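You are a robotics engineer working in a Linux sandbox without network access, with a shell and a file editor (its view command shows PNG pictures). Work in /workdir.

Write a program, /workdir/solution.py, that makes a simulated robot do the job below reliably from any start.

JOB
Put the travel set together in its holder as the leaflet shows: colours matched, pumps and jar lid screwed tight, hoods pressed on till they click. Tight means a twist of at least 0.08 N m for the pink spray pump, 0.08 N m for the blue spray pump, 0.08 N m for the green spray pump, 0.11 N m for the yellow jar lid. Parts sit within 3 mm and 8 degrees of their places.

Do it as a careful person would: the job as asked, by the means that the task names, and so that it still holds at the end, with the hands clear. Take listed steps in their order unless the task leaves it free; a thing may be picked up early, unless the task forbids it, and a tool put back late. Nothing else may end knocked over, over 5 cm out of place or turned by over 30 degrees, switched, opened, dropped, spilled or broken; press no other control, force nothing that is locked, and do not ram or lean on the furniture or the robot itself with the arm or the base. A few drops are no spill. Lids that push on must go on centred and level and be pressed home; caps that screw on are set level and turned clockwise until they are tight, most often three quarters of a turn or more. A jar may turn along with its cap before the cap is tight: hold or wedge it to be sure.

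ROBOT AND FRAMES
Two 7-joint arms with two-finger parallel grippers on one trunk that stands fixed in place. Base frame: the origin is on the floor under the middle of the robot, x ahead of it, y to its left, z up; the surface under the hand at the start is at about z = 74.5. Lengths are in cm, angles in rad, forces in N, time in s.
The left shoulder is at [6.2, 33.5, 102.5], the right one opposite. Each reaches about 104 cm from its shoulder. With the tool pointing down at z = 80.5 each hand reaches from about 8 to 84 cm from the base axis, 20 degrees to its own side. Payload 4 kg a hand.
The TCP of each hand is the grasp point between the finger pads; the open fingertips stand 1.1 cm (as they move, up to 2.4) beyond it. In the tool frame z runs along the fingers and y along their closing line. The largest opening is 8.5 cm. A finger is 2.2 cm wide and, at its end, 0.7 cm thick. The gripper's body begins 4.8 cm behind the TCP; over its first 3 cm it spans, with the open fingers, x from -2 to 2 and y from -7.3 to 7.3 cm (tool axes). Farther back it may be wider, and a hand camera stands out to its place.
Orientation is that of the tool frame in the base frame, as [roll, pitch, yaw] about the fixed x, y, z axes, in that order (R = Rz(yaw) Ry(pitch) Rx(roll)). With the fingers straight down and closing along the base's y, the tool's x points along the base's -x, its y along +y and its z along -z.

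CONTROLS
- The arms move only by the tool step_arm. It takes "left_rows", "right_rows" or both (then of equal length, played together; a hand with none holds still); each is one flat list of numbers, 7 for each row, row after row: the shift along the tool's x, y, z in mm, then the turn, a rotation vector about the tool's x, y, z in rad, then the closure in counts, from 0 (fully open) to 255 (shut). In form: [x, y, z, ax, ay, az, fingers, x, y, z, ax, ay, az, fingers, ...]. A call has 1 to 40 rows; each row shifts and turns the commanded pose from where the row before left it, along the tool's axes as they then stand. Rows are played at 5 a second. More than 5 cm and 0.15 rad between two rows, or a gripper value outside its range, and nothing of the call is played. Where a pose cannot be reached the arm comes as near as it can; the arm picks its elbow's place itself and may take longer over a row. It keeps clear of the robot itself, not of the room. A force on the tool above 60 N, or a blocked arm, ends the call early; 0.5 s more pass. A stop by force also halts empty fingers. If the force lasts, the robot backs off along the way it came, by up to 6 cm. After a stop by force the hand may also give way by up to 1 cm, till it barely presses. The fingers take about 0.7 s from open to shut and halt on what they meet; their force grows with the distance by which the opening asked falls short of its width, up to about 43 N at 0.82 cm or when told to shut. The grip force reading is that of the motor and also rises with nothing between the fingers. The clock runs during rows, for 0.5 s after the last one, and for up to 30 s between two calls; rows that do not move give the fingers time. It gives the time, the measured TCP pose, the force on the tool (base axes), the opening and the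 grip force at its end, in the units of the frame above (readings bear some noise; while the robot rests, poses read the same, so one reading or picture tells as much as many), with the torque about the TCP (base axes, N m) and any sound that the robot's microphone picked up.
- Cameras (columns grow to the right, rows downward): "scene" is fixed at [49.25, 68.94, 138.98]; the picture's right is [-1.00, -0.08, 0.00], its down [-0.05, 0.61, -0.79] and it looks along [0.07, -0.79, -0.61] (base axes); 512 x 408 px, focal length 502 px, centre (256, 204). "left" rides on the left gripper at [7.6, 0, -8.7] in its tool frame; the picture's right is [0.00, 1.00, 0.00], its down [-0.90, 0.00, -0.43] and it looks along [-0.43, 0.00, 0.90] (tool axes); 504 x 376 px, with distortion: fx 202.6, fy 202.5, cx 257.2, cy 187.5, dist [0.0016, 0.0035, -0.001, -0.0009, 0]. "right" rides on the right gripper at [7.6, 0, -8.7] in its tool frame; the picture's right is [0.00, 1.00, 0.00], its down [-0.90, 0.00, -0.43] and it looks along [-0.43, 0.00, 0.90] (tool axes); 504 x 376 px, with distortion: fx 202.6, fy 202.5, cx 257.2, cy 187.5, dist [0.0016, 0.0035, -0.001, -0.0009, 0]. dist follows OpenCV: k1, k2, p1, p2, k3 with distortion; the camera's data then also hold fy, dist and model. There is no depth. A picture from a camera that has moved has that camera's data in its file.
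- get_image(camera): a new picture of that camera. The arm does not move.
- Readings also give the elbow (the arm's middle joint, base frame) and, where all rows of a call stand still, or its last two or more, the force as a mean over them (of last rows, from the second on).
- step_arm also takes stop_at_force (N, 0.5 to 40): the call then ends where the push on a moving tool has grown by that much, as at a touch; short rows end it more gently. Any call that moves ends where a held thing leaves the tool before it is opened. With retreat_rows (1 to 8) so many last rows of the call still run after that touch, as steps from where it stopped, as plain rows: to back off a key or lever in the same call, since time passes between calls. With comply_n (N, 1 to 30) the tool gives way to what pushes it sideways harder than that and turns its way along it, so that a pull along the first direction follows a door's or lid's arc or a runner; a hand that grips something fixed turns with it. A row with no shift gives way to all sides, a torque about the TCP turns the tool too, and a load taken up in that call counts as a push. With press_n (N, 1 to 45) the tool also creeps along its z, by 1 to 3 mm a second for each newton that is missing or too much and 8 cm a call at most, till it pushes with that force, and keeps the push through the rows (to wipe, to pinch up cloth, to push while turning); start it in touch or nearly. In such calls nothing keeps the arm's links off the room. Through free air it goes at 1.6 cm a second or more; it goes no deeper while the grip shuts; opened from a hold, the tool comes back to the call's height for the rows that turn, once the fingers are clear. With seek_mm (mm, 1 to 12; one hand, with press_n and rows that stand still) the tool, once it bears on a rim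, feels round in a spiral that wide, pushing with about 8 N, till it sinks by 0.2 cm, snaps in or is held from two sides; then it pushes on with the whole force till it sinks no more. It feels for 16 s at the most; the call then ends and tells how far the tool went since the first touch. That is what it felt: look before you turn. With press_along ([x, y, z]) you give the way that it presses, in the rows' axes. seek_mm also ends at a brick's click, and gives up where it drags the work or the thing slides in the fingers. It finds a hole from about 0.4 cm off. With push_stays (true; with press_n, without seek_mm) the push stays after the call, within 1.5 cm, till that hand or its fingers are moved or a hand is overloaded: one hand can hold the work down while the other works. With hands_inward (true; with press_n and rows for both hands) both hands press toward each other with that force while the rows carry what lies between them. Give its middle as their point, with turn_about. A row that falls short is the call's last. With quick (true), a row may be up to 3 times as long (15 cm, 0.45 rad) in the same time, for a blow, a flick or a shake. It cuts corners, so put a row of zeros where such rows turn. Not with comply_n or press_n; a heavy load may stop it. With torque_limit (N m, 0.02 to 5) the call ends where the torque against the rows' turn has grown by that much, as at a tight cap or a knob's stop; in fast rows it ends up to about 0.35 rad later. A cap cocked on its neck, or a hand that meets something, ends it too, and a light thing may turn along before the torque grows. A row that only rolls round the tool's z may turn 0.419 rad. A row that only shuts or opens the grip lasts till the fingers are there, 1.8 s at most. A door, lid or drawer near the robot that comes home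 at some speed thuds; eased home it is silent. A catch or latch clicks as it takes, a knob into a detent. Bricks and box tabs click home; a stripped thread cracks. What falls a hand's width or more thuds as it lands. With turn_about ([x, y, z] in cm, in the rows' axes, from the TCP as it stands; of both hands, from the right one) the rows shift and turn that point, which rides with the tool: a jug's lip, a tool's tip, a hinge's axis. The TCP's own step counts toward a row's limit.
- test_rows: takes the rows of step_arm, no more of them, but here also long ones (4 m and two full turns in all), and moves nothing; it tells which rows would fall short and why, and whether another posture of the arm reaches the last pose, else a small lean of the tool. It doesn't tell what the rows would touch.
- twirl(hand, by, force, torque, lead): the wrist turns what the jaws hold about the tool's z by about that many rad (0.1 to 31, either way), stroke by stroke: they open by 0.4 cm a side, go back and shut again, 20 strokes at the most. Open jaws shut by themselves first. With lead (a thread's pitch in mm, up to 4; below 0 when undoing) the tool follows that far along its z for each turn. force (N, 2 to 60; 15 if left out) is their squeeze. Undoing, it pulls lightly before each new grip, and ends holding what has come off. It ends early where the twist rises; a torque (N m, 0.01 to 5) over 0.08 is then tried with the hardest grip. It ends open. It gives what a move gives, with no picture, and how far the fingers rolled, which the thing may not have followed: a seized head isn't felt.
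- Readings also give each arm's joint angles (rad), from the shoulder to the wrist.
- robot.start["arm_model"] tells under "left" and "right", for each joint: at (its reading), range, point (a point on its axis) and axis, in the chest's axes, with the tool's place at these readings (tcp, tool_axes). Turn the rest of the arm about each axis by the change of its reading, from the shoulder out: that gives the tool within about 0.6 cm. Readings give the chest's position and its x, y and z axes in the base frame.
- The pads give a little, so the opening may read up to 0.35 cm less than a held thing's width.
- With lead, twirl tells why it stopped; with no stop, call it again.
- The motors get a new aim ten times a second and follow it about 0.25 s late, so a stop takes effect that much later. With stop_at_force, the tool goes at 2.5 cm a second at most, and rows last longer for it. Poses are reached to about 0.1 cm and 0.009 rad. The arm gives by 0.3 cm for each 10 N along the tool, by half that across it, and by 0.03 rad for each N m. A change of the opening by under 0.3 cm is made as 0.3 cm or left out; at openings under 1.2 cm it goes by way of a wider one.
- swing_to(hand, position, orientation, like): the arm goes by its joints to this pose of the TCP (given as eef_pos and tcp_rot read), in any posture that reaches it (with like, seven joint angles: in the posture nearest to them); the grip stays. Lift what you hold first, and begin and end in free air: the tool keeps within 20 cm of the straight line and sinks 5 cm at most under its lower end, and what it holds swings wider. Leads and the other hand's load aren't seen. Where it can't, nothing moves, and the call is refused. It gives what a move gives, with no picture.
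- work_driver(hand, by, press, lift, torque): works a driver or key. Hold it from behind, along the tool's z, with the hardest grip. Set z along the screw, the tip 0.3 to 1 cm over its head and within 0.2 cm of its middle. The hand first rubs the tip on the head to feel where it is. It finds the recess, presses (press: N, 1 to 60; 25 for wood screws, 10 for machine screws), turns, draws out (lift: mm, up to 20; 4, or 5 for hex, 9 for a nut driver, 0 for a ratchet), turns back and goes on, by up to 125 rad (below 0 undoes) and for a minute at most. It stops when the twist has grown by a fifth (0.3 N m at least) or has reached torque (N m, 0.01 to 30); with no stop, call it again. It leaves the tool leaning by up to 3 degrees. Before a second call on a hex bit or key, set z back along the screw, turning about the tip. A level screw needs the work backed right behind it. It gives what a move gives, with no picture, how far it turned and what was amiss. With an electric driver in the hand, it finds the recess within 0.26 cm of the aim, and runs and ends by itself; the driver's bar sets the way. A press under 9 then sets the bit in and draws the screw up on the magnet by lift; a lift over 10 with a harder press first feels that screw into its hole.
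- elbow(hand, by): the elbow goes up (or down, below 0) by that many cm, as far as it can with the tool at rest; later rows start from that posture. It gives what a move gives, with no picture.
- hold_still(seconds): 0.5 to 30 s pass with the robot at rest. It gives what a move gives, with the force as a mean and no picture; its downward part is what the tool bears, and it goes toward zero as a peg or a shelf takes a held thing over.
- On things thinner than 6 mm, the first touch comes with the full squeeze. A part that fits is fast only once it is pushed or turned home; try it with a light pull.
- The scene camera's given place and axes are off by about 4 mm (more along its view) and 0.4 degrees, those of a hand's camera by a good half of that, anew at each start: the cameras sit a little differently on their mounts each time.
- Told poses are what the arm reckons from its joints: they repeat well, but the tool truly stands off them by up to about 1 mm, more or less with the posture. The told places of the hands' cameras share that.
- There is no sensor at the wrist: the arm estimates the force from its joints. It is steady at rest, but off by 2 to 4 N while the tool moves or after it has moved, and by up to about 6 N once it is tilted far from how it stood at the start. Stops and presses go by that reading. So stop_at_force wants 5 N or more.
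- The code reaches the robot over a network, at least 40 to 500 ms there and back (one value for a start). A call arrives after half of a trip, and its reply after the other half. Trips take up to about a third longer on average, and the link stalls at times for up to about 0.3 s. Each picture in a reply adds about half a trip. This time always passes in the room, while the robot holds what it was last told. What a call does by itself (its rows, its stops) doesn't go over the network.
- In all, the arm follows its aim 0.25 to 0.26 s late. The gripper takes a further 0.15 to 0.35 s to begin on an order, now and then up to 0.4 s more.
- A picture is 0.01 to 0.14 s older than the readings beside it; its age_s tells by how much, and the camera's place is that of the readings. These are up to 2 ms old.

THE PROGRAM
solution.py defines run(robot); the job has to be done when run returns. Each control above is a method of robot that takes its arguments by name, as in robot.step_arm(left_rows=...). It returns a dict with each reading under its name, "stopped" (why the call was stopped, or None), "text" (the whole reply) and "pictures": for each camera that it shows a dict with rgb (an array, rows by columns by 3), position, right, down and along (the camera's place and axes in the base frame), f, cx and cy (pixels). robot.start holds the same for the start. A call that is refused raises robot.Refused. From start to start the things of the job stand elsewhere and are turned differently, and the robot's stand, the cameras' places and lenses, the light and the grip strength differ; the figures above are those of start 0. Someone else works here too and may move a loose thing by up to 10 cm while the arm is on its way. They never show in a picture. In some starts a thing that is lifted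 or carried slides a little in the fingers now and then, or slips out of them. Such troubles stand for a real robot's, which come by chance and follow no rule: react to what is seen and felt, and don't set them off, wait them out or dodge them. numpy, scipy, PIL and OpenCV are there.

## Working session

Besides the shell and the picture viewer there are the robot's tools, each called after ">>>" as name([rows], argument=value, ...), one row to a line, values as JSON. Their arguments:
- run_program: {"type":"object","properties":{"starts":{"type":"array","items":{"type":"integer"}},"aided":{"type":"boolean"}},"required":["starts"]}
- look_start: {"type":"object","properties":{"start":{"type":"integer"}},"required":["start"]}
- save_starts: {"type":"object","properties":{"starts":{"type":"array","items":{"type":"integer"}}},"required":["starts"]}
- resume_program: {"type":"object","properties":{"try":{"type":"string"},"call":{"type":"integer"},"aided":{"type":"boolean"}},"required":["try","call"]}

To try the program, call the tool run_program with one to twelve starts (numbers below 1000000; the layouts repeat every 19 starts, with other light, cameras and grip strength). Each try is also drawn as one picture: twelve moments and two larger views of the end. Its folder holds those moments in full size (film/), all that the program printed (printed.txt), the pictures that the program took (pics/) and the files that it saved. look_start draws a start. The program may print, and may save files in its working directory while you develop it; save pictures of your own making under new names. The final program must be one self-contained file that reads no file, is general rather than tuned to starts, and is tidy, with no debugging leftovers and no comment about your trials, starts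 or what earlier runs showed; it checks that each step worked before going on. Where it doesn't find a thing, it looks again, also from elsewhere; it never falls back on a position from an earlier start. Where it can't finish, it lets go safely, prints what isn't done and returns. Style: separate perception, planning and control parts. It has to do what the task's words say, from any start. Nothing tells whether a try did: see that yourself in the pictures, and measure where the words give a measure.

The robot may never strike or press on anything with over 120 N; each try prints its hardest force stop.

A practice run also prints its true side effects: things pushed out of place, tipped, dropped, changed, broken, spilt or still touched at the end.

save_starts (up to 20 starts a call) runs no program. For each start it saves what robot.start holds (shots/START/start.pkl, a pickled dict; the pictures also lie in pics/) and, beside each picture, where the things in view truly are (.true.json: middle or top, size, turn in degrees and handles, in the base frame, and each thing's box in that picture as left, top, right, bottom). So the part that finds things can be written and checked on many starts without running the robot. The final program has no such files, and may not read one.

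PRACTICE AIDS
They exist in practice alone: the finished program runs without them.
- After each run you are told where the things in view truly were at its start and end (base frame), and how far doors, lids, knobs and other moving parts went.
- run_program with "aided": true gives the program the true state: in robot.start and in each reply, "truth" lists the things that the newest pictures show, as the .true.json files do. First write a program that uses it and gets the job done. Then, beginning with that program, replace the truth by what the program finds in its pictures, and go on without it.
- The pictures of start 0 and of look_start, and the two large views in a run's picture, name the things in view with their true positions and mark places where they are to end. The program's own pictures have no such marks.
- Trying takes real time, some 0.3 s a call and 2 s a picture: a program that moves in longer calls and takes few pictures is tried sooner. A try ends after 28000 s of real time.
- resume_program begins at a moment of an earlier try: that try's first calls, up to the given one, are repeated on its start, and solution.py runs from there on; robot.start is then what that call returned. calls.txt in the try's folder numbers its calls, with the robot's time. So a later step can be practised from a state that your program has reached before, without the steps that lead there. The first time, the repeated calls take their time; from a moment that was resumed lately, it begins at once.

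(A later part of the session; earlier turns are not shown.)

```bash
cd /workdir && for f in arm0.py collect.py mk.sh e6.py e7.py e4.py e5.py base.py ov.py sc.py loc.py data.py view.py; do echo "#### $f"; cat dev/$f; done
```

```text
#### arm0.py
import pickle, time
def cnt(gap): return int(np.clip(round((8.5-gap)*30),0,255))
def tipz(gap): return -3.3+np.sqrt(5.75**2-(gap/2-0.57)**2)
LOG=[]
class Arm:
    def __init__(s,robot,name,state):
        s.r=robot; s.name=name; s.st=state; s.g=state.get('g_'+name,0)
        st=robot.start
        if 'arm_model' not in st: st=pickle.load(open('/workdir/shots/%d/start.pkl'%START,'rb'))
        s.kin=Kinematics(st['arm_model'][name],Pose(np.array(st['chest axes']).T,st['chest position']))
        if s.get('gripper_force')>20: s.g=255
        else: s.g=cnt(s.get('finger_gap'))
    def get(s,k): return s.st[s.name+'_'+k]
    @property
    def pose(s): return Pose(Rotation.from_euler('xyz',s.get('tcp_rot')).as_matrix(),s.get('eef_pos'))
    @property
    def q(s): return np.array(s.get('joint angles'))
    def call(s,name,**kw):
        r=getattr(s.r,name)(**kw); s.st.update(r); return r
    def play(s,poses,**kw):
        rows=[]; cur=s.pose
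        for P in poses:
            rows+=[float(v) for v in list(cur.local(P.p)*10)+list(rotvec(cur.R.T@P.R))+[s.g]]; cur=P
        for i in range(0,len(rows),280):
            r=s.call('step_arm',**{s.name+'_rows':rows[i:i+280]},**kw)
            if r['stopped'] or any('reach' in k for k in r): s.show(r,'STOP'); break
        return r
    def line(s,P,step=3.5,astep=0.13,**kw):
        c=s.pose; d,a=c.gap_to(P); n=int(max(1,np.ceil(d/step),np.ceil(a/astep)))
        return s.play([c.toward(P,(i+1)/n) for i in range(n)]+([] if kw else [P]),**kw)
    def travel(s,P,zmin=0,quick=False):
        sol=s.kin.solve(P)
        if sol is None: print('UNREACHABLE',s.name,P.p); return None
        q0,q1=s.q,sol[0]; c=s.pose
        tw=0; prev=s.kin.forward(q0)
        for t in np.linspace(0,1,25)[1:]:
            W=s.kin.forward(q0+(q1-q0)*t); tw+=rotvec(prev.R.T@W.R)[2]; prev=W
        sw=rotvec(turn_onto(c.axis,P.axis)); t0=rotvec((rot(sw)@c.R).T@P.R)[2]
        tw=t0+2*np.pi*np.round((tw-t0)/(2*np.pi))
        way=[]
        for t in np.linspace(0,1,150):
            W=Pose(rot(sw*t)@c.R@rot(Z*tw*t),c.p+(P.p-c.p)*t); W.p[2]=max(W.p[2],zmin); way.append(W)
        way=[c.toward(way[0],t) for t in np.linspace(0,1,30)]+way+[way[-1].toward(P,t) for t in np.linspace(0,1,30)]
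        out=[]; last=c; k=2.2 if quick else 1
        for a,b in zip(way,way[1:]):
            d,an=last.gap_to(b)
            if d>4.5*k or an>0.145*k: out.append(a); last=a
        r=s.play(out+[P,P],**({'quick':True} if quick else {}))
        d,a=s.pose.gap_to(P)
        if d>0.5 or a>0.03:
            print('travel short',s.name,round(d,2),round(a,3),s.q,np.round(q1,2))
            s.line(s.pose.shifted(Z*max(0,98-s.pose.p[2])))
            H=P.shifted(Z*max(0,98-P.p[2]))
            try:
                r=s.call('swing_to',hand=s.name,position=[float(v) for v in H.p],orientation=[float(v) for v in Rotation.from_matrix(P.R).as_euler('xyz')],like=[float(v) for v in q1])
                s.line(P)
            except s.r.Refused as e: print('refused',e)
        return r
    def grip(s,gap):
        s.g=cnt(gap); return s.call('step_arm',**{s.name+'_rows':[0,0,0,0,0,0,s.g]})
    def pic(s,tag='',cam=None):
        cam=cam or s.name
        r=s.r.get_image(camera=cam)
        LOG.append(dict(tag=tag,cam=cam,pic=r['pictures'][cam],truth=r.get('truth'),read={k:v for k,v in s.st.items() if k not in('pictures','truth','text','arm_model')}))
        return r
    def show(s,r,tag=''):
        h=s.name
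        extra={k[:40]:str(v)[:150] for k,v in r.items() if not k.startswith(('left_','right_','chest')) and k not in('text','truth','pictures','clock','stopped') and 'joints allow' not in k and v is not None}
        print(tag,'t',r['clock'],'p',r[h+'_eef_pos'],'F',r[h+'_force'],'Tz',r[h+'_torque'][2],'gap',r[h+'_finger_gap'],'gf',r[h+'_gripper_force'],extra or '')
    def tru(s,*keys,r=None,tag=''):
        r=r or s.pic(tag)
        for t in r['truth']:
            if any(all(k in t['name'].split() for k in kk.split()) for kk in keys): print('   T',t['name'],*[v for k,v in t.items() if k not in('size','box','name','foot_top_z')])
def arms(robot):
    st=dict(robot.start); return Arm(robot,'left',st),Arm(robot,'right',st)
def save(): pickle.dump(LOG,open('log.pkl','wb'))
def D(yaw,p,lean=0): return Pose(pointing_down(np.radians(yaw),np.radians(lean)),p)
def leanR(u,n,th):
    z=u*np.cos(th)-n*np.sin(th); x=u*np.sin(th)+n*np.cos(th); return np.column_stack([x,np.cross(z,x),z])
#### collect.py
def views(A,c,z,tag,n=3,out=6,step=110):
    """n views round a target with a vertical tool, ordered for little wrist travel"""
    best=None
    for y0 in range(0,360,15):
        for sg in(1,-1):
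            Ps=[];cost=0;q=A.q
            for i in range(n):
                y=np.radians(y0+sg*step*i); got=None
                for o,ln in((out,0),(2,0),(-1,0),(12,12),(-2,-15),(8,-15)):
                    P=Pose(pointing_down(y,np.radians(ln)),np.r_[c[:2],z]+o*heading(y)); sol=A.kin.solve(P)
                    if sol and P.p[0]<72: got=sol; cost+=abs(o-out)*0.3+abs(ln)*0.1; break
                if not got: cost=None; break
                cost+=abs(got[0][6]-q[6])+got[1]; q=got[0]; Ps.append(P)
            if cost is not None and(best is None or cost<best[0]): best=(cost,Ps)
    if best is None: print('no views',tag,A.name); return False
    for P in best[1]: A.travel(P,quick=True); A.pic(tag)
    return True
def run(robot):
    L,R=arms(robot); t0=time.time()
    for A,s in((L,1),(R,-1)): A.travel(D(180,[40,s*42,102]),quick=True)
    for A,s in((L,1),(R,-1)):
        for y,p in((180,[40,s*42,102]),(180+s*20,[43,s*16,102]),(-s*90,[54,s*4,102]),(0,[58,s*32,102])):
            A.travel(D(y,p),quick=True); A.pic('survey')
        A.travel(D(0,[40,s*45,102]),quick=True)
    print('survey',L.st['clock'],time.time()-t0)
    T={}
    for l in LOG:
        for t in l['truth']: T[t['name']]=t
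    for A,s,names in((L,1,['bottle','jar','lid']),(R,-1,['pump','hood'])):
        c=np.array(T['travel set holder']['centre']); c[:2]+=4*unit(A.kin.shoulder-c)[:2]
        views(A,c,88.5,'travel set holder',n=4,out=3,step=80)
        for n,t in sorted(T.items(),key=lambda e:abs(e[1]['centre'][1])):
            if n.split()[-1] in names: views(A,np.array(t['centre']),88,n)
        A.pic('again'); A.travel(D(0,[40,s*45,102]),quick=True)
    print('end',L.st['clock'],time.time()-t0)
    save()
#### mk.sh
#!/bin/bash
# usage: mk.sh exp.py
cd /workdir; cat src/a_common.py src/d1_kin.py dev/arm0.py $1 > solution.py
#### e6.py
START=0
def ex(r): return {k[:30]:str(v)[:60] for k,v in r.items() if not k.startswith(('left_','right_','chest')) and k not in('text','truth','pictures','clock','stopped') and 'joints allow' not in k and v is not None} or ''
def run(robot):
    L,R=arms(robot)
    print(R.pose.p)
    R.grip(3.8); R.line(R.pose.shifted(12*Z)); R.pic('tight')
    u=heading(np.radians(-79)); c=np.array([46.6,-27.1,75.7])
    th=np.radians(45); Rg=leanR(u,Z,th)
    tip=c+Z*(-0.95+0.78)+u*(0.78-0.4)
    G=Pose(Rg,tip-Rg[:,2]*tipz(2.4))
    R.travel(G.shifted(14*Z),zmin=97); R.pic('pre'); R.line(G.shifted(4*Z)); R.pic('pre'); R.line(G,step=1.5)
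    R.show(R.grip(0),'grip'); R.tru('green hood',tag='grip')
    R.line(G.shifted(18*Z)); R.tru('green hood',tag='lift')
    off=G.local(c)
    R2=leanR(-Z,heading(np.radians(-160)),th)
    top=np.array([53.8,-11.0,85.75])
    tgt=lambda dz: Pose(R2,top+Z*dz-R2@off)
    R.travel(tgt(8),zmin=95); R.line(tgt(2.2)); R.tru('green hood','green spray',tag='over')
    R.show(R.line(tgt(-1.5),step=0.2,stop_at_force=6),'in'); R.tru('green hood','green spray',tag='in')
    R.grip(3.6); R.tru('green hood','green spray',tag='rel')
    P=R.pose; R.line(P.shifted(-4*P.axis)); R.line(R.pose.shifted(6*Z))
    R.travel(D(-6,top+9*Z)); R.grip(0); R.tru('green hood','green spray',tag='top')
    R.show(R.line(D(-6,top+1.5*Z),step=0.5,stop_at_force=6),'touch'); R.tru('green hood','green spray')
    for f in [4,8,12,16,20,26,32,40]:
        r=R.call('step_arm',right_rows=[0,0,0,0,0,0,255]*4,press_n=f); R.show(r,'press %d'%f); R.tru('green hood',r=r)
    R.line(R.pose.shifted(8*Z)); R.tru('green hood','green spray',tag='done'); R.pic('s','scene')
    save()
#### e7.py
START=0
def ex(r): return [k[:17] for k,v in r.items() if not k.startswith(('left_','right_','chest')) and k not in('text','truth','pictures','clock','stopped') and 'joints allow' not in k and v is not None] or ''
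def ya(r):
    T={t['name']:t for t in r['truth']}
    try: return 'h %d j %d l %d z %.1f'%(T['travel set holder']['yaw'],T['yellow travel jar']['yaw'],T['yellow jar lid']['yaw'],T['yellow jar lid']['centre'][2])
    except KeyError: return '?'
def run(robot):
    L,R=arms(robot)
    j=np.array([53.23,-17.17,79.3]); L.pic()
    # free-air false stops with the other arm
    for lim in [0.15,0.2,0.25,0.3]:
        n=0
        for k in range(4):
            r=R.call('step_arm',right_rows=[0,0,0,0,0,0.1,0]*15,torque_limit=lim); n+=bool(r['stopped'])
            R.line(D(-6+20*k,[40+k,-40,100-k]))
        print(lim,'false',n)
    for i in range(9):
        zs=[L.pose.p[2]]
        L.grip(0); zs.append(L.pose.p[2])
        L.call('step_arm',left_rows=[0,0,0,0,0,0,255]*3,press_n=12); zs.append(L.pose.p[2])
        r=L.call('step_arm',left_rows=[0,0,0,0,0,0.07,255]*20,press_n=12,torque_limit=0.35); zs.append(L.pose.p[2])
        s='%d yaw %.0f %s F %s Tz %s %s'%(i,np.degrees(L.pose.yaw),ya(r),L.get('force')[2],L.get('torque')[2],ex(r))
        L.call('hold_still',seconds=0.5); s+=' F2 %s'%L.get('force')[2]
        L.grip(5.2); zs.append(L.pose.p[2]); z=81.6-0.04*i; L.line(D(-56,[j[0],j[1],z]))
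        print(s,np.round(zs,2))
    L.line(L.pose.shifted(10*Z)); L.tru('lid','yellow travel',tag='end')
    save()
#### e4.py
START=0
def run(robot):
    L,R=arms(robot)
    H=np.array([54,-9,74.5]); ex=heading(np.radians(-96)); pk=H+2.15*ex
    L.grip(4.6); L.travel(D(204,[53.6,10,90])); L.line(D(204,[53.6,10,82.4])); L.grip(0); L.line(D(204,[53.6,10,93]))
    L.travel(D(174,[pk[0],pk[1],93]),zmin=93); L.line(D(174,[pk[0],pk[1],85.5])); L.line(D(174,[pk[0],pk[1],81]),step=0.5,stop_at_force=6); L.grip(4.4)
    L.line(D(174,[pk[0],pk[1],93])); L.tru('green bottle')
    L.travel(D(174,[45,25,100]))
    u=heading(np.radians(104)); c=np.array([42.8,-42.7,75.8])-2.05*u
    th=np.radians(45); Rg=leanR(u,Z,th)
    tip=c+Z*(-1.05+0.78)+u*(0.78-0.3)
    G=Pose(Rg,tip-Rg[:,2]*tipz(2.6))
    R.grip(4.2); R.travel(G.shifted(6*Z)); R.pic('pre'); R.show(R.line(G,step=1.5),'down')
    R.show(R.grip(0),'grip'); R.tru('green spray',tag='grip')
    R.line(G.shifted(15*Z)); R.tru('green spray',tag='lift')
    off=G.local(c)
    R2=leanR(-Z,heading(np.radians(-160)),th)
    neck=np.array([pk[0],pk[1],83.4])
    tgt=lambda dz: Pose(R2,neck+Z*dz-R2@off)
    R.travel(tgt(12)); R.line(tgt(8.2)); R.tru('green spray','green bottle',tag='over'); R.pic('s','scene')
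    R.show(R.line(tgt(4),step=0.5,stop_at_force=6),'in1'); R.tru('green spray','green bottle',tag='in1')
    R.show(R.line(tgt(-0.5),step=0.2,stop_at_force=6),'in2'); R.tru('green spray','green bottle',tag='in2')
    R.show(R.grip(3.8)); R.tru('green spray','green bottle',tag='rel')
    P=R.pose; R.line(P.shifted(-4*P.axis)); R.line(R.pose.shifted(6*Z))
    R.travel(D(-6,neck+10*Z)); R.tru('green spray','green bottle',tag='top'); R.pic('s','scene')
    save()
#### e5.py
START=0
def ya(r):
    T={t['name']:t for t in r['truth']}
    try: return 'h %d b %d p %d rel %d z %.1f'%(T['travel set holder']['yaw'],T['green travel bottle']['yaw'],T['green spray pump']['yaw'],(T['green spray pump']['yaw']-T['green travel bottle']['yaw']+180)%360-180,T['green spray pump']['centre'][2])
    except KeyError: return '?'
def ex(r): return {k[:30]:str(v)[:60] for k,v in r.items() if not k.startswith(('left_','right_','chest')) and k not in('text','truth','pictures','clock','stopped') and 'joints allow' not in k and v is not None} or ''
def run(robot):
    L,R=arms(robot)
    R.grip(3.8); R.line(D(30,[53.8,-11.05,85.1])); R.line(D(30,[53.8,-11.05,85.1]))
    R.show(R.grip(0),'grip'); print(ya(R.pic()))
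    R.show(R.call('step_arm',right_rows=[0,0,0,0,0,0,255]*5,press_n=15),'press')
    for i in range(24):
        r=R.call('step_arm',right_rows=[0,0,0,0,0,0.03 if i>7 else 0.015,255]*2,press_n=15); print('%.1f %s'%(np.degrees(R.pose.yaw),ya(r)),r['right_force'][2],r['right_torque'][2],ex(r))
#### base.py
import numpy as np, time, pickle
from scipy.spatial.transform import Rotation as Rot
def rpy(r): return Rot.from_euler('xyz', r).as_matrix()
def down(yaw_deg, tilt_deg=0):
    """tool pointing down, tool x toward yaw; tilt about tool y"""
    a=np.radians(yaw_deg)
    x=np.array([np.cos(a),np.sin(a),0]); z=np.array([0,0,-1.]); y=np.cross(z,x)
    return np.column_stack([x,y,z])@Rot.from_rotvec([0,np.radians(tilt_deg),0]).as_matrix()
class Bot:
    def __init__(s, robot):
        s.r=robot; s.last=robot.start; s.g={'left':0,'right':0}; s.log=[]
    def pose(s,h): return np.array(s.last[h+'_eef_pos'],float), rpy(s.last[h+'_tcp_rot'])
    def call(s,name,**kw):
        t=time.time(); r=getattr(s.r,name)(**kw)
        if 'left_eef_pos' in r: s.last=r
        return r
    def rows(s,h,p,R,step=4.0,astep=0.14,g=None):
        p0,R0=s.pose(h); rv=Rot.from_matrix(R0.T@R).as_rotvec()
        n=int(max(1,np.ceil(np.linalg.norm(p-p0)/step),np.ceil(np.linalg.norm(rv)/astep)))
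        out=[]; Rc=R0; dR=Rot.from_rotvec(rv/n).as_matrix()
        for i in range(n):
            out+=list(Rc.T@(p-p0)/n*10)+list(rv/n)+[s.g[h] if g is None else g]; Rc=Rc@dR
        return [float(v) for v in out]
    def move(s,h,p,R=None,step=4.0,astep=0.14,**kw):
        p=np.array(p,float)
        if R is None: R=s.pose(h)[1]
        rows=s.rows(h,p,R,step,astep)
        for i in range(0,len(rows),280):
            r=s.call('step_arm',**{h+'_rows':rows[i:i+280]},**kw)
            if r['stopped']: print('STOP',r['stopped']); break
        p1,R1=s.pose(h)
        print('move',h,np.round(p,1),'err',np.round(p1-p,2),round(Rot.from_matrix(R1.T@R).magnitude(),3),'F',r[h+'_force'],'t',r['clock'])
        return r
    def grip(s,h,g,n=1):
        s.g[h]=g
        r=s.call('step_arm',**{h+'_rows':[0,0,0,0,0,0,g]*n})
        print('grip',h,g,'gap',r[h+'_finger_gap'],'force',r[h+'_gripper_force'],'t',r['clock'])
        return r
    def pic(s,c,tag=''):
        r=s.r.get_image(camera=c)
        s.log.append(dict(tag=tag,cam=c,pic=r['pictures'][c],truth=r.get('truth'),read={k:v for k,v in s.last.items() if k not in('pictures','truth','text')}))
        return r
    def save(s,name='log.pkl'): pickle.dump(s.log,open(name,'wb'))
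def cnt(gap): return int(np.clip(round((8.5-gap)/8.5*255+ (0 if gap>8 else 0)),0,255))
def tipz(gap): return -3.3+np.sqrt(5.75**2-(gap/2-0.57)**2)
def show(r,h,tag=''):
    extra={k:v for k,v in r.items() if not k.startswith(('left_','right_','chest')) and k not in('text','truth','pictures','clock') and 'joints allow' not in k and v is not None}
    print(tag,'t',r['clock'],'p',r[h+'_eef_pos'],'F',r[h+'_force'],'T',r[h+'_torque'],'gap',r[h+'_finger_gap'],'gf',r[h+'_gripper_force'],extra)
def tru(r,*keys):
    for t in r['truth']:
        if all(k in t['name'] for k in keys[0].split()) or any(all(k in t['name'] for k in kk.split()) for kk in keys[1:]): print('   truth',{k:v for k,v in t.items() if k not in('size','box')})
#### ov.py
import sys; sys.path.insert(0,'/workdir/dev')
import glob
def build(*names):
    g={}
    for f in sorted(glob.glob('/workdir/src/*.py')):
        if not names or f.split('/')[-1][0] in names: exec(compile(open(f).read(),f,'exec'),g)
    return g
import numpy as np, cv2
PAL=np.array([[0,0,60],[200,200,200],[0,0,0],[60,60,60],[255,60,160],[0,80,255],[0,220,0],[255,255,0],[150,100,40],[0,170,170]],np.uint8)
def mkviews(G,L,cams=None):
    cams=cams or {h:G['Camera']() for h in('left','right')}
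    V=[]
    for l in L:
        h=l['cam']; r=l['read']
        if h=='scene': continue
        v=G['View'](l['pic'],cams[h],G['Pose'](G['Rotation'].from_euler('xyz',r[h+'_tcp_rot']).as_matrix(),r[h+'_eef_pos']),r[h+'_finger_gap'])
        v.tag=l['tag']; v.hand=h; V.append(v)
    return V,cams
def overlay(G,v,model,pose,others=(),half=45,sc=4,c=None):
    o=G['Outline'](model,pose,v,list(others),2.5)
    c=v.project(pose.apply(model.shape.middle) if c is None else c); x0,y0=np.clip(np.round(c).astype(int),0,[503,375])-half
    im=np.pad(v.rgb,((half+1,half+1),(half+1,half+1),(0,0)))[y0+half+1:y0+3*half+1,x0+half+1:x0+3*half+1]
    im=cv2.resize(im,None,fx=sc,fy=sc,interpolation=cv2.INTER_CUBIC)
    im=np.clip(im*(140/max(60,np.percentile(im,75))),0,255).astype(np.uint8)
    for p,s,k in zip(o.pixels,o.support(),o.paints):
        q=((p-[x0,y0]+0.5)*sc-0.5)*16
        cv2.circle(im,(int(q[0]),int(q[1])),10,(255,0,0) if s<0.4 else ((0,255,255) if k==1 else (255,255,255)),-1,cv2.LINE_AA,4)
    return im
def tpose(G,t): return G['Pose'](G['rot'](G['Z']*np.radians(t['yaw'])),np.r_[t['centre'][:2],t['foot_top_z'][0]])
#### sc.py
import sys,time; sys.path.insert(0,'dev')
from data import *; from view import *
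from ov import *
G=build('a','b','c'); globals().update(G)
np.set_printoptions(suppress=True,linewidth=200,precision=1)
CAL=pickle.load(open('tmp/cal.pkl','rb'))
def tname(T,t): return next(n for n in T if n.split()[-1]==t.name.split()[-1] and (not t.is_part or n.split()[0]==t.name.split()[0]))
def err(T,t):
    if t.pose is None: return t.name+' LOST'
    tt=T[tname(T,t)]; e=np.linalg.norm(t.pose.apply(t.model.shape.middle)-tt['centre'])*10
    a=np.degrees(angle_between(t.pose.axis,Z))-tt['tilt']
    if t.kind in('hood','lid'): a=min(abs(a),abs(180-a-2*tt['tilt']))
    if not t.is_part: a=(np.degrees(t.pose.yaw)-tt['yaw']+180)%360-180; a=(a+90)%180-90 if 'bottle' in t.name else a
    return f"{t.name[0]}{t.name.split()[-1][:3]} {e:.0f}/{abs(a):.0f}/{t.rating:.2f}"+(' ***' if e>6 or abs(a)>12 else '')
if __name__=='__main__':
  print([(t.name,round(t.model.visible_area,1)) for t in make_things()])
  for s in RUNS:
    L=log(s); T=truth(L); V,cams=mkviews(G,L[:8])
    for h in cams: cams[h].correction=Pose(*CAL[s,h])
    S=Scene(); t0=time.time(); S.take_stock(V)
    lf=T['travel set leaflet']
    if S.leaflet:
        sh,P=S.leaflet; tl=P.local(lf['centre']); print(s,'leaflet',np.degrees(P.yaw).round(),lf['yaw']+90,tl,sh.low[1].round(1),sh.high[1].round(1),end=' ')
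    else: print(s,'NO LEAFLET',end=' ')
    print('towel',len(S.towel[0].half) if S.towel else None,round(time.time()-t0,1))
    print('   ',' | '.join(err(T,t) for t in S.things))
#### loc.py
import sys,time; sys.path.insert(0,'dev')
from data import *; from view import *
from ov import *
G=build('a','b','c'); globals().update(G)
np.set_printoptions(suppress=True,linewidth=200,precision=2)
CAL=pickle.load(open('tmp/cal.pkl','rb'))
SH=dict(bottle=bottle_shape,jar=jar_shape,pump=pump_shape,hood=hood_shape,lid=lid_shape)
COL={v:k for k,v in COLOUR_NAMES.items()}
def resting_turns():
    lying=[rot(Z*a)@rot(Y*t) for a in np.arange(0,2*np.pi,np.pi/12) for t in (1.2,np.pi/2,np.pi/2,1.95)]
    up=[rot(Z*a)@rot(X*f) for a in np.linspace(0,np.pi/2,24) for f in (0,np.pi)]
    return np.array(lying+up)
rnd=np.random.default_rng(0)
def locate(M,vs,others,near):
    ev=Evidence(M,vs,others,near,6,74.5)
    best=climb(ev,resting_turns(),near,1.0,0.35,rnd)[0]
    F=rot(X*np.pi); flip=best@Pose(F,M.anchor-F@M.anchor)
    out=[]
    for P in(best,flip):
        P=refine(M,P,vs,others)
        out.append((ev(P.R[None],P.p[None])[0],*edge_support(M,P,vs,others),P))
    return out
if __name__=='__main__':
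  RES={}; ims={}; SEED=pickle.load(open('tmp/seed.pkl','rb'))
  for s in RUNS:
    L=log(s); T=truth(L); V,cams=mkviews(G,L)
    for h in cams: cams[h].correction=Pose(*CAL[s,h])
    fixed=[(rack_shape(),tpose(G,T['pump rack'])),(holder_shape(),tpose(G,T['travel set holder'])),(board_shape(),tpose(G,T['bottle board']))]
    for n,t in T.items():
        k=n.split()[-1]
        if k not in SH: continue
        M=Model(SH[k](COL[n.split()[0]])); vs=[v for v in V if v.tag==n]
        if not vs: continue
        c=np.array(t['centre']); near=c+(Z*0.8 if k=='bottle' and t['tilt']<45 else 0)+rnd.normal(size=3)*0.3
        if k=='pump': near=SEED[s,n]+rnd.normal(size=3)*0.3
        t0=time.time(); out=locate(M,vs,fixed,near); dt=time.time()-t0
        key=lambda o:o[0]*0.1+o[1]+2*o[2]
        if k in('hood','lid'): out.sort(key=lambda o:-o[-1].axis[2])
        else: out.sort(key=key,reverse=True)
        P=out[0][-1]; RES[s,n]=(P.R,P.p)
        ctr=P.apply(M.shape.middle)
        print(s,f'{n.split()[0]:6s} {k:6s}',(ctr-c)*10,'tilt',round(np.degrees(angle_between(P.axis,Z))),t['tilt'],np.array(out[0][:4]),np.array(out[1][:3]),round(dt,1))
        ims.setdefault(k,[]).append(overlay(G,vs[1],M,P,fixed,half=50 if k in('bottle','pump') else 33,sc=3 if k in('bottle','pump') else 4))
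  pickle.dump(RES,open('tmp/res.pkl','wb'))
  for k in ims: sheet(ims[k],f'tmp/{k}.png',cols=6 if len(ims[k])>10 else 5)
#### data.py
import pickle, glob
RUNS={3:'015',18:'015',2:'016',4:'016',8:'016',9:'016',17:'016',10:'016',13:'016',7:'016'}
def log(s): return pickle.load(open(f'/workdir/runs/{RUNS[s]}_start{s}/log.pkl','rb'))
def truth(L):
    T={}
    for l in L:
        for t in l['truth']: T[t['name']]=t
    return T
#### view.py
import sys, pickle, numpy as np, cv2
from PIL import Image
def sheet(ims, out, cols=2, scale=1.0, labels=None):
    ims=[cv2.resize(np.ascontiguousarray(i),None,fx=scale,fy=scale,interpolation=cv2.INTER_CUBIC if scale>=1 else cv2.INTER_AREA) if scale!=1 else i.copy() for i in ims]
    H=max(i.shape[0] for i in ims); W=max(i.shape[1] for i in ims)
    rows=(len(ims)+cols-1)//cols
    S=np.zeros((rows*H,cols*W,3),np.uint8)
    for k,i in enumerate(ims):
        if i.ndim==2: i=np.dstack([i]*3)
        i=np.ascontiguousarray(i)
        if labels: cv2.putText(i,str(labels[k]),(3,14),cv2.FONT_HERSHEY_SIMPLEX,0.45,(255,255,0),1,cv2.LINE_AA)
        S[k//cols*H:k//cols*H+i.shape[0],k%cols*W:k%cols*W+i.shape[1]]=i
    Image.fromarray(S).save(out)
def load(p): return np.array(Image.open(p).convert('RGB'))
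if __name__=='__main__':
    out=sys.argv[1]; cols=int(sys.argv[2]); sc=float(sys.argv[3])
    sheet([load(p) for p in sys.argv[4:]],out,cols,sc,[p.split('/')[-1] for p in sys.argv[4:]])
```

View /workdir/start0/pics/000_scene.png

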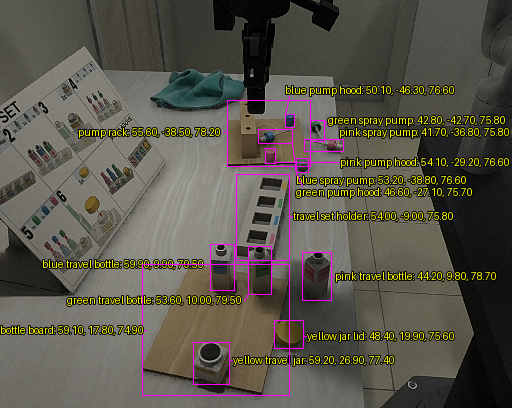

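```bash
cd /workdir && ls runs; cat dev/e1.py; cat runs/001*/printed.txt | cut -c1-900 | head -60
```

```text
002_start0
003_start0
004_start0
005_start0
006_start0
007_start0
008_start0
009_start0
010_start0
011_start0
012_start0
013_start0
014_start0
015_start18
015_start3
016_start10
016_start13
016_start17
016_start2
016_start4
016_start7
016_start8
016_start9
def run(robot):
    b=Bot(robot)
    import os; print(os.getcwd(), os.cpu_count(), dir(robot))
    print(robot.start.keys()); print(str(robot.start['truth'])[:600])
    t=time.time(); r=b.move('left',[55,15,100],down(180)); print(time.time()-t, r.keys(), r['pictures'].keys()); print(r['text'])
    t=time.time(); r=b.pic('left'); print(time.time()-t, r.keys()); print(r['text'])
    print(robot.test_rows(left_rows=[0,0,100,0,0,0,0, 0,0,0,0,0,3,0, 900,0,0,0,0,0,0]))
    # leaflet
    b.move('left',[62,0,100],down(180,-30)); b.pic('left','leaf1')
    b.move('left',[62,0,100],down(180,0))
    b.move('left',[55,-9,88],down(180)); b.pic('left','holder')
    b.move('left',[55,-9,82],down(180)); b.pic('left','holder')
    b.move('left',[55,-9,92],down(180))
    b.move('left',[54,10,90],down(180)); b.pic('left','bottles')
    b.move('left',[56,24,85],down(180)); b.pic('left','jar')
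    for g in [50,100,150,200,230,255,200,100,0]:
        b.grip('left',g)
        if g in(150,255): b.pic('left','g%d'%g)
    b.move('right',[45,-39,84],down(180)); b.pic('right','pumps')
    b.move('right',[48,-29,84],down(180)); b.pic('right','hoods')
    b.save()cat: 'runs/001*/printed.txt': No such file or directory
```

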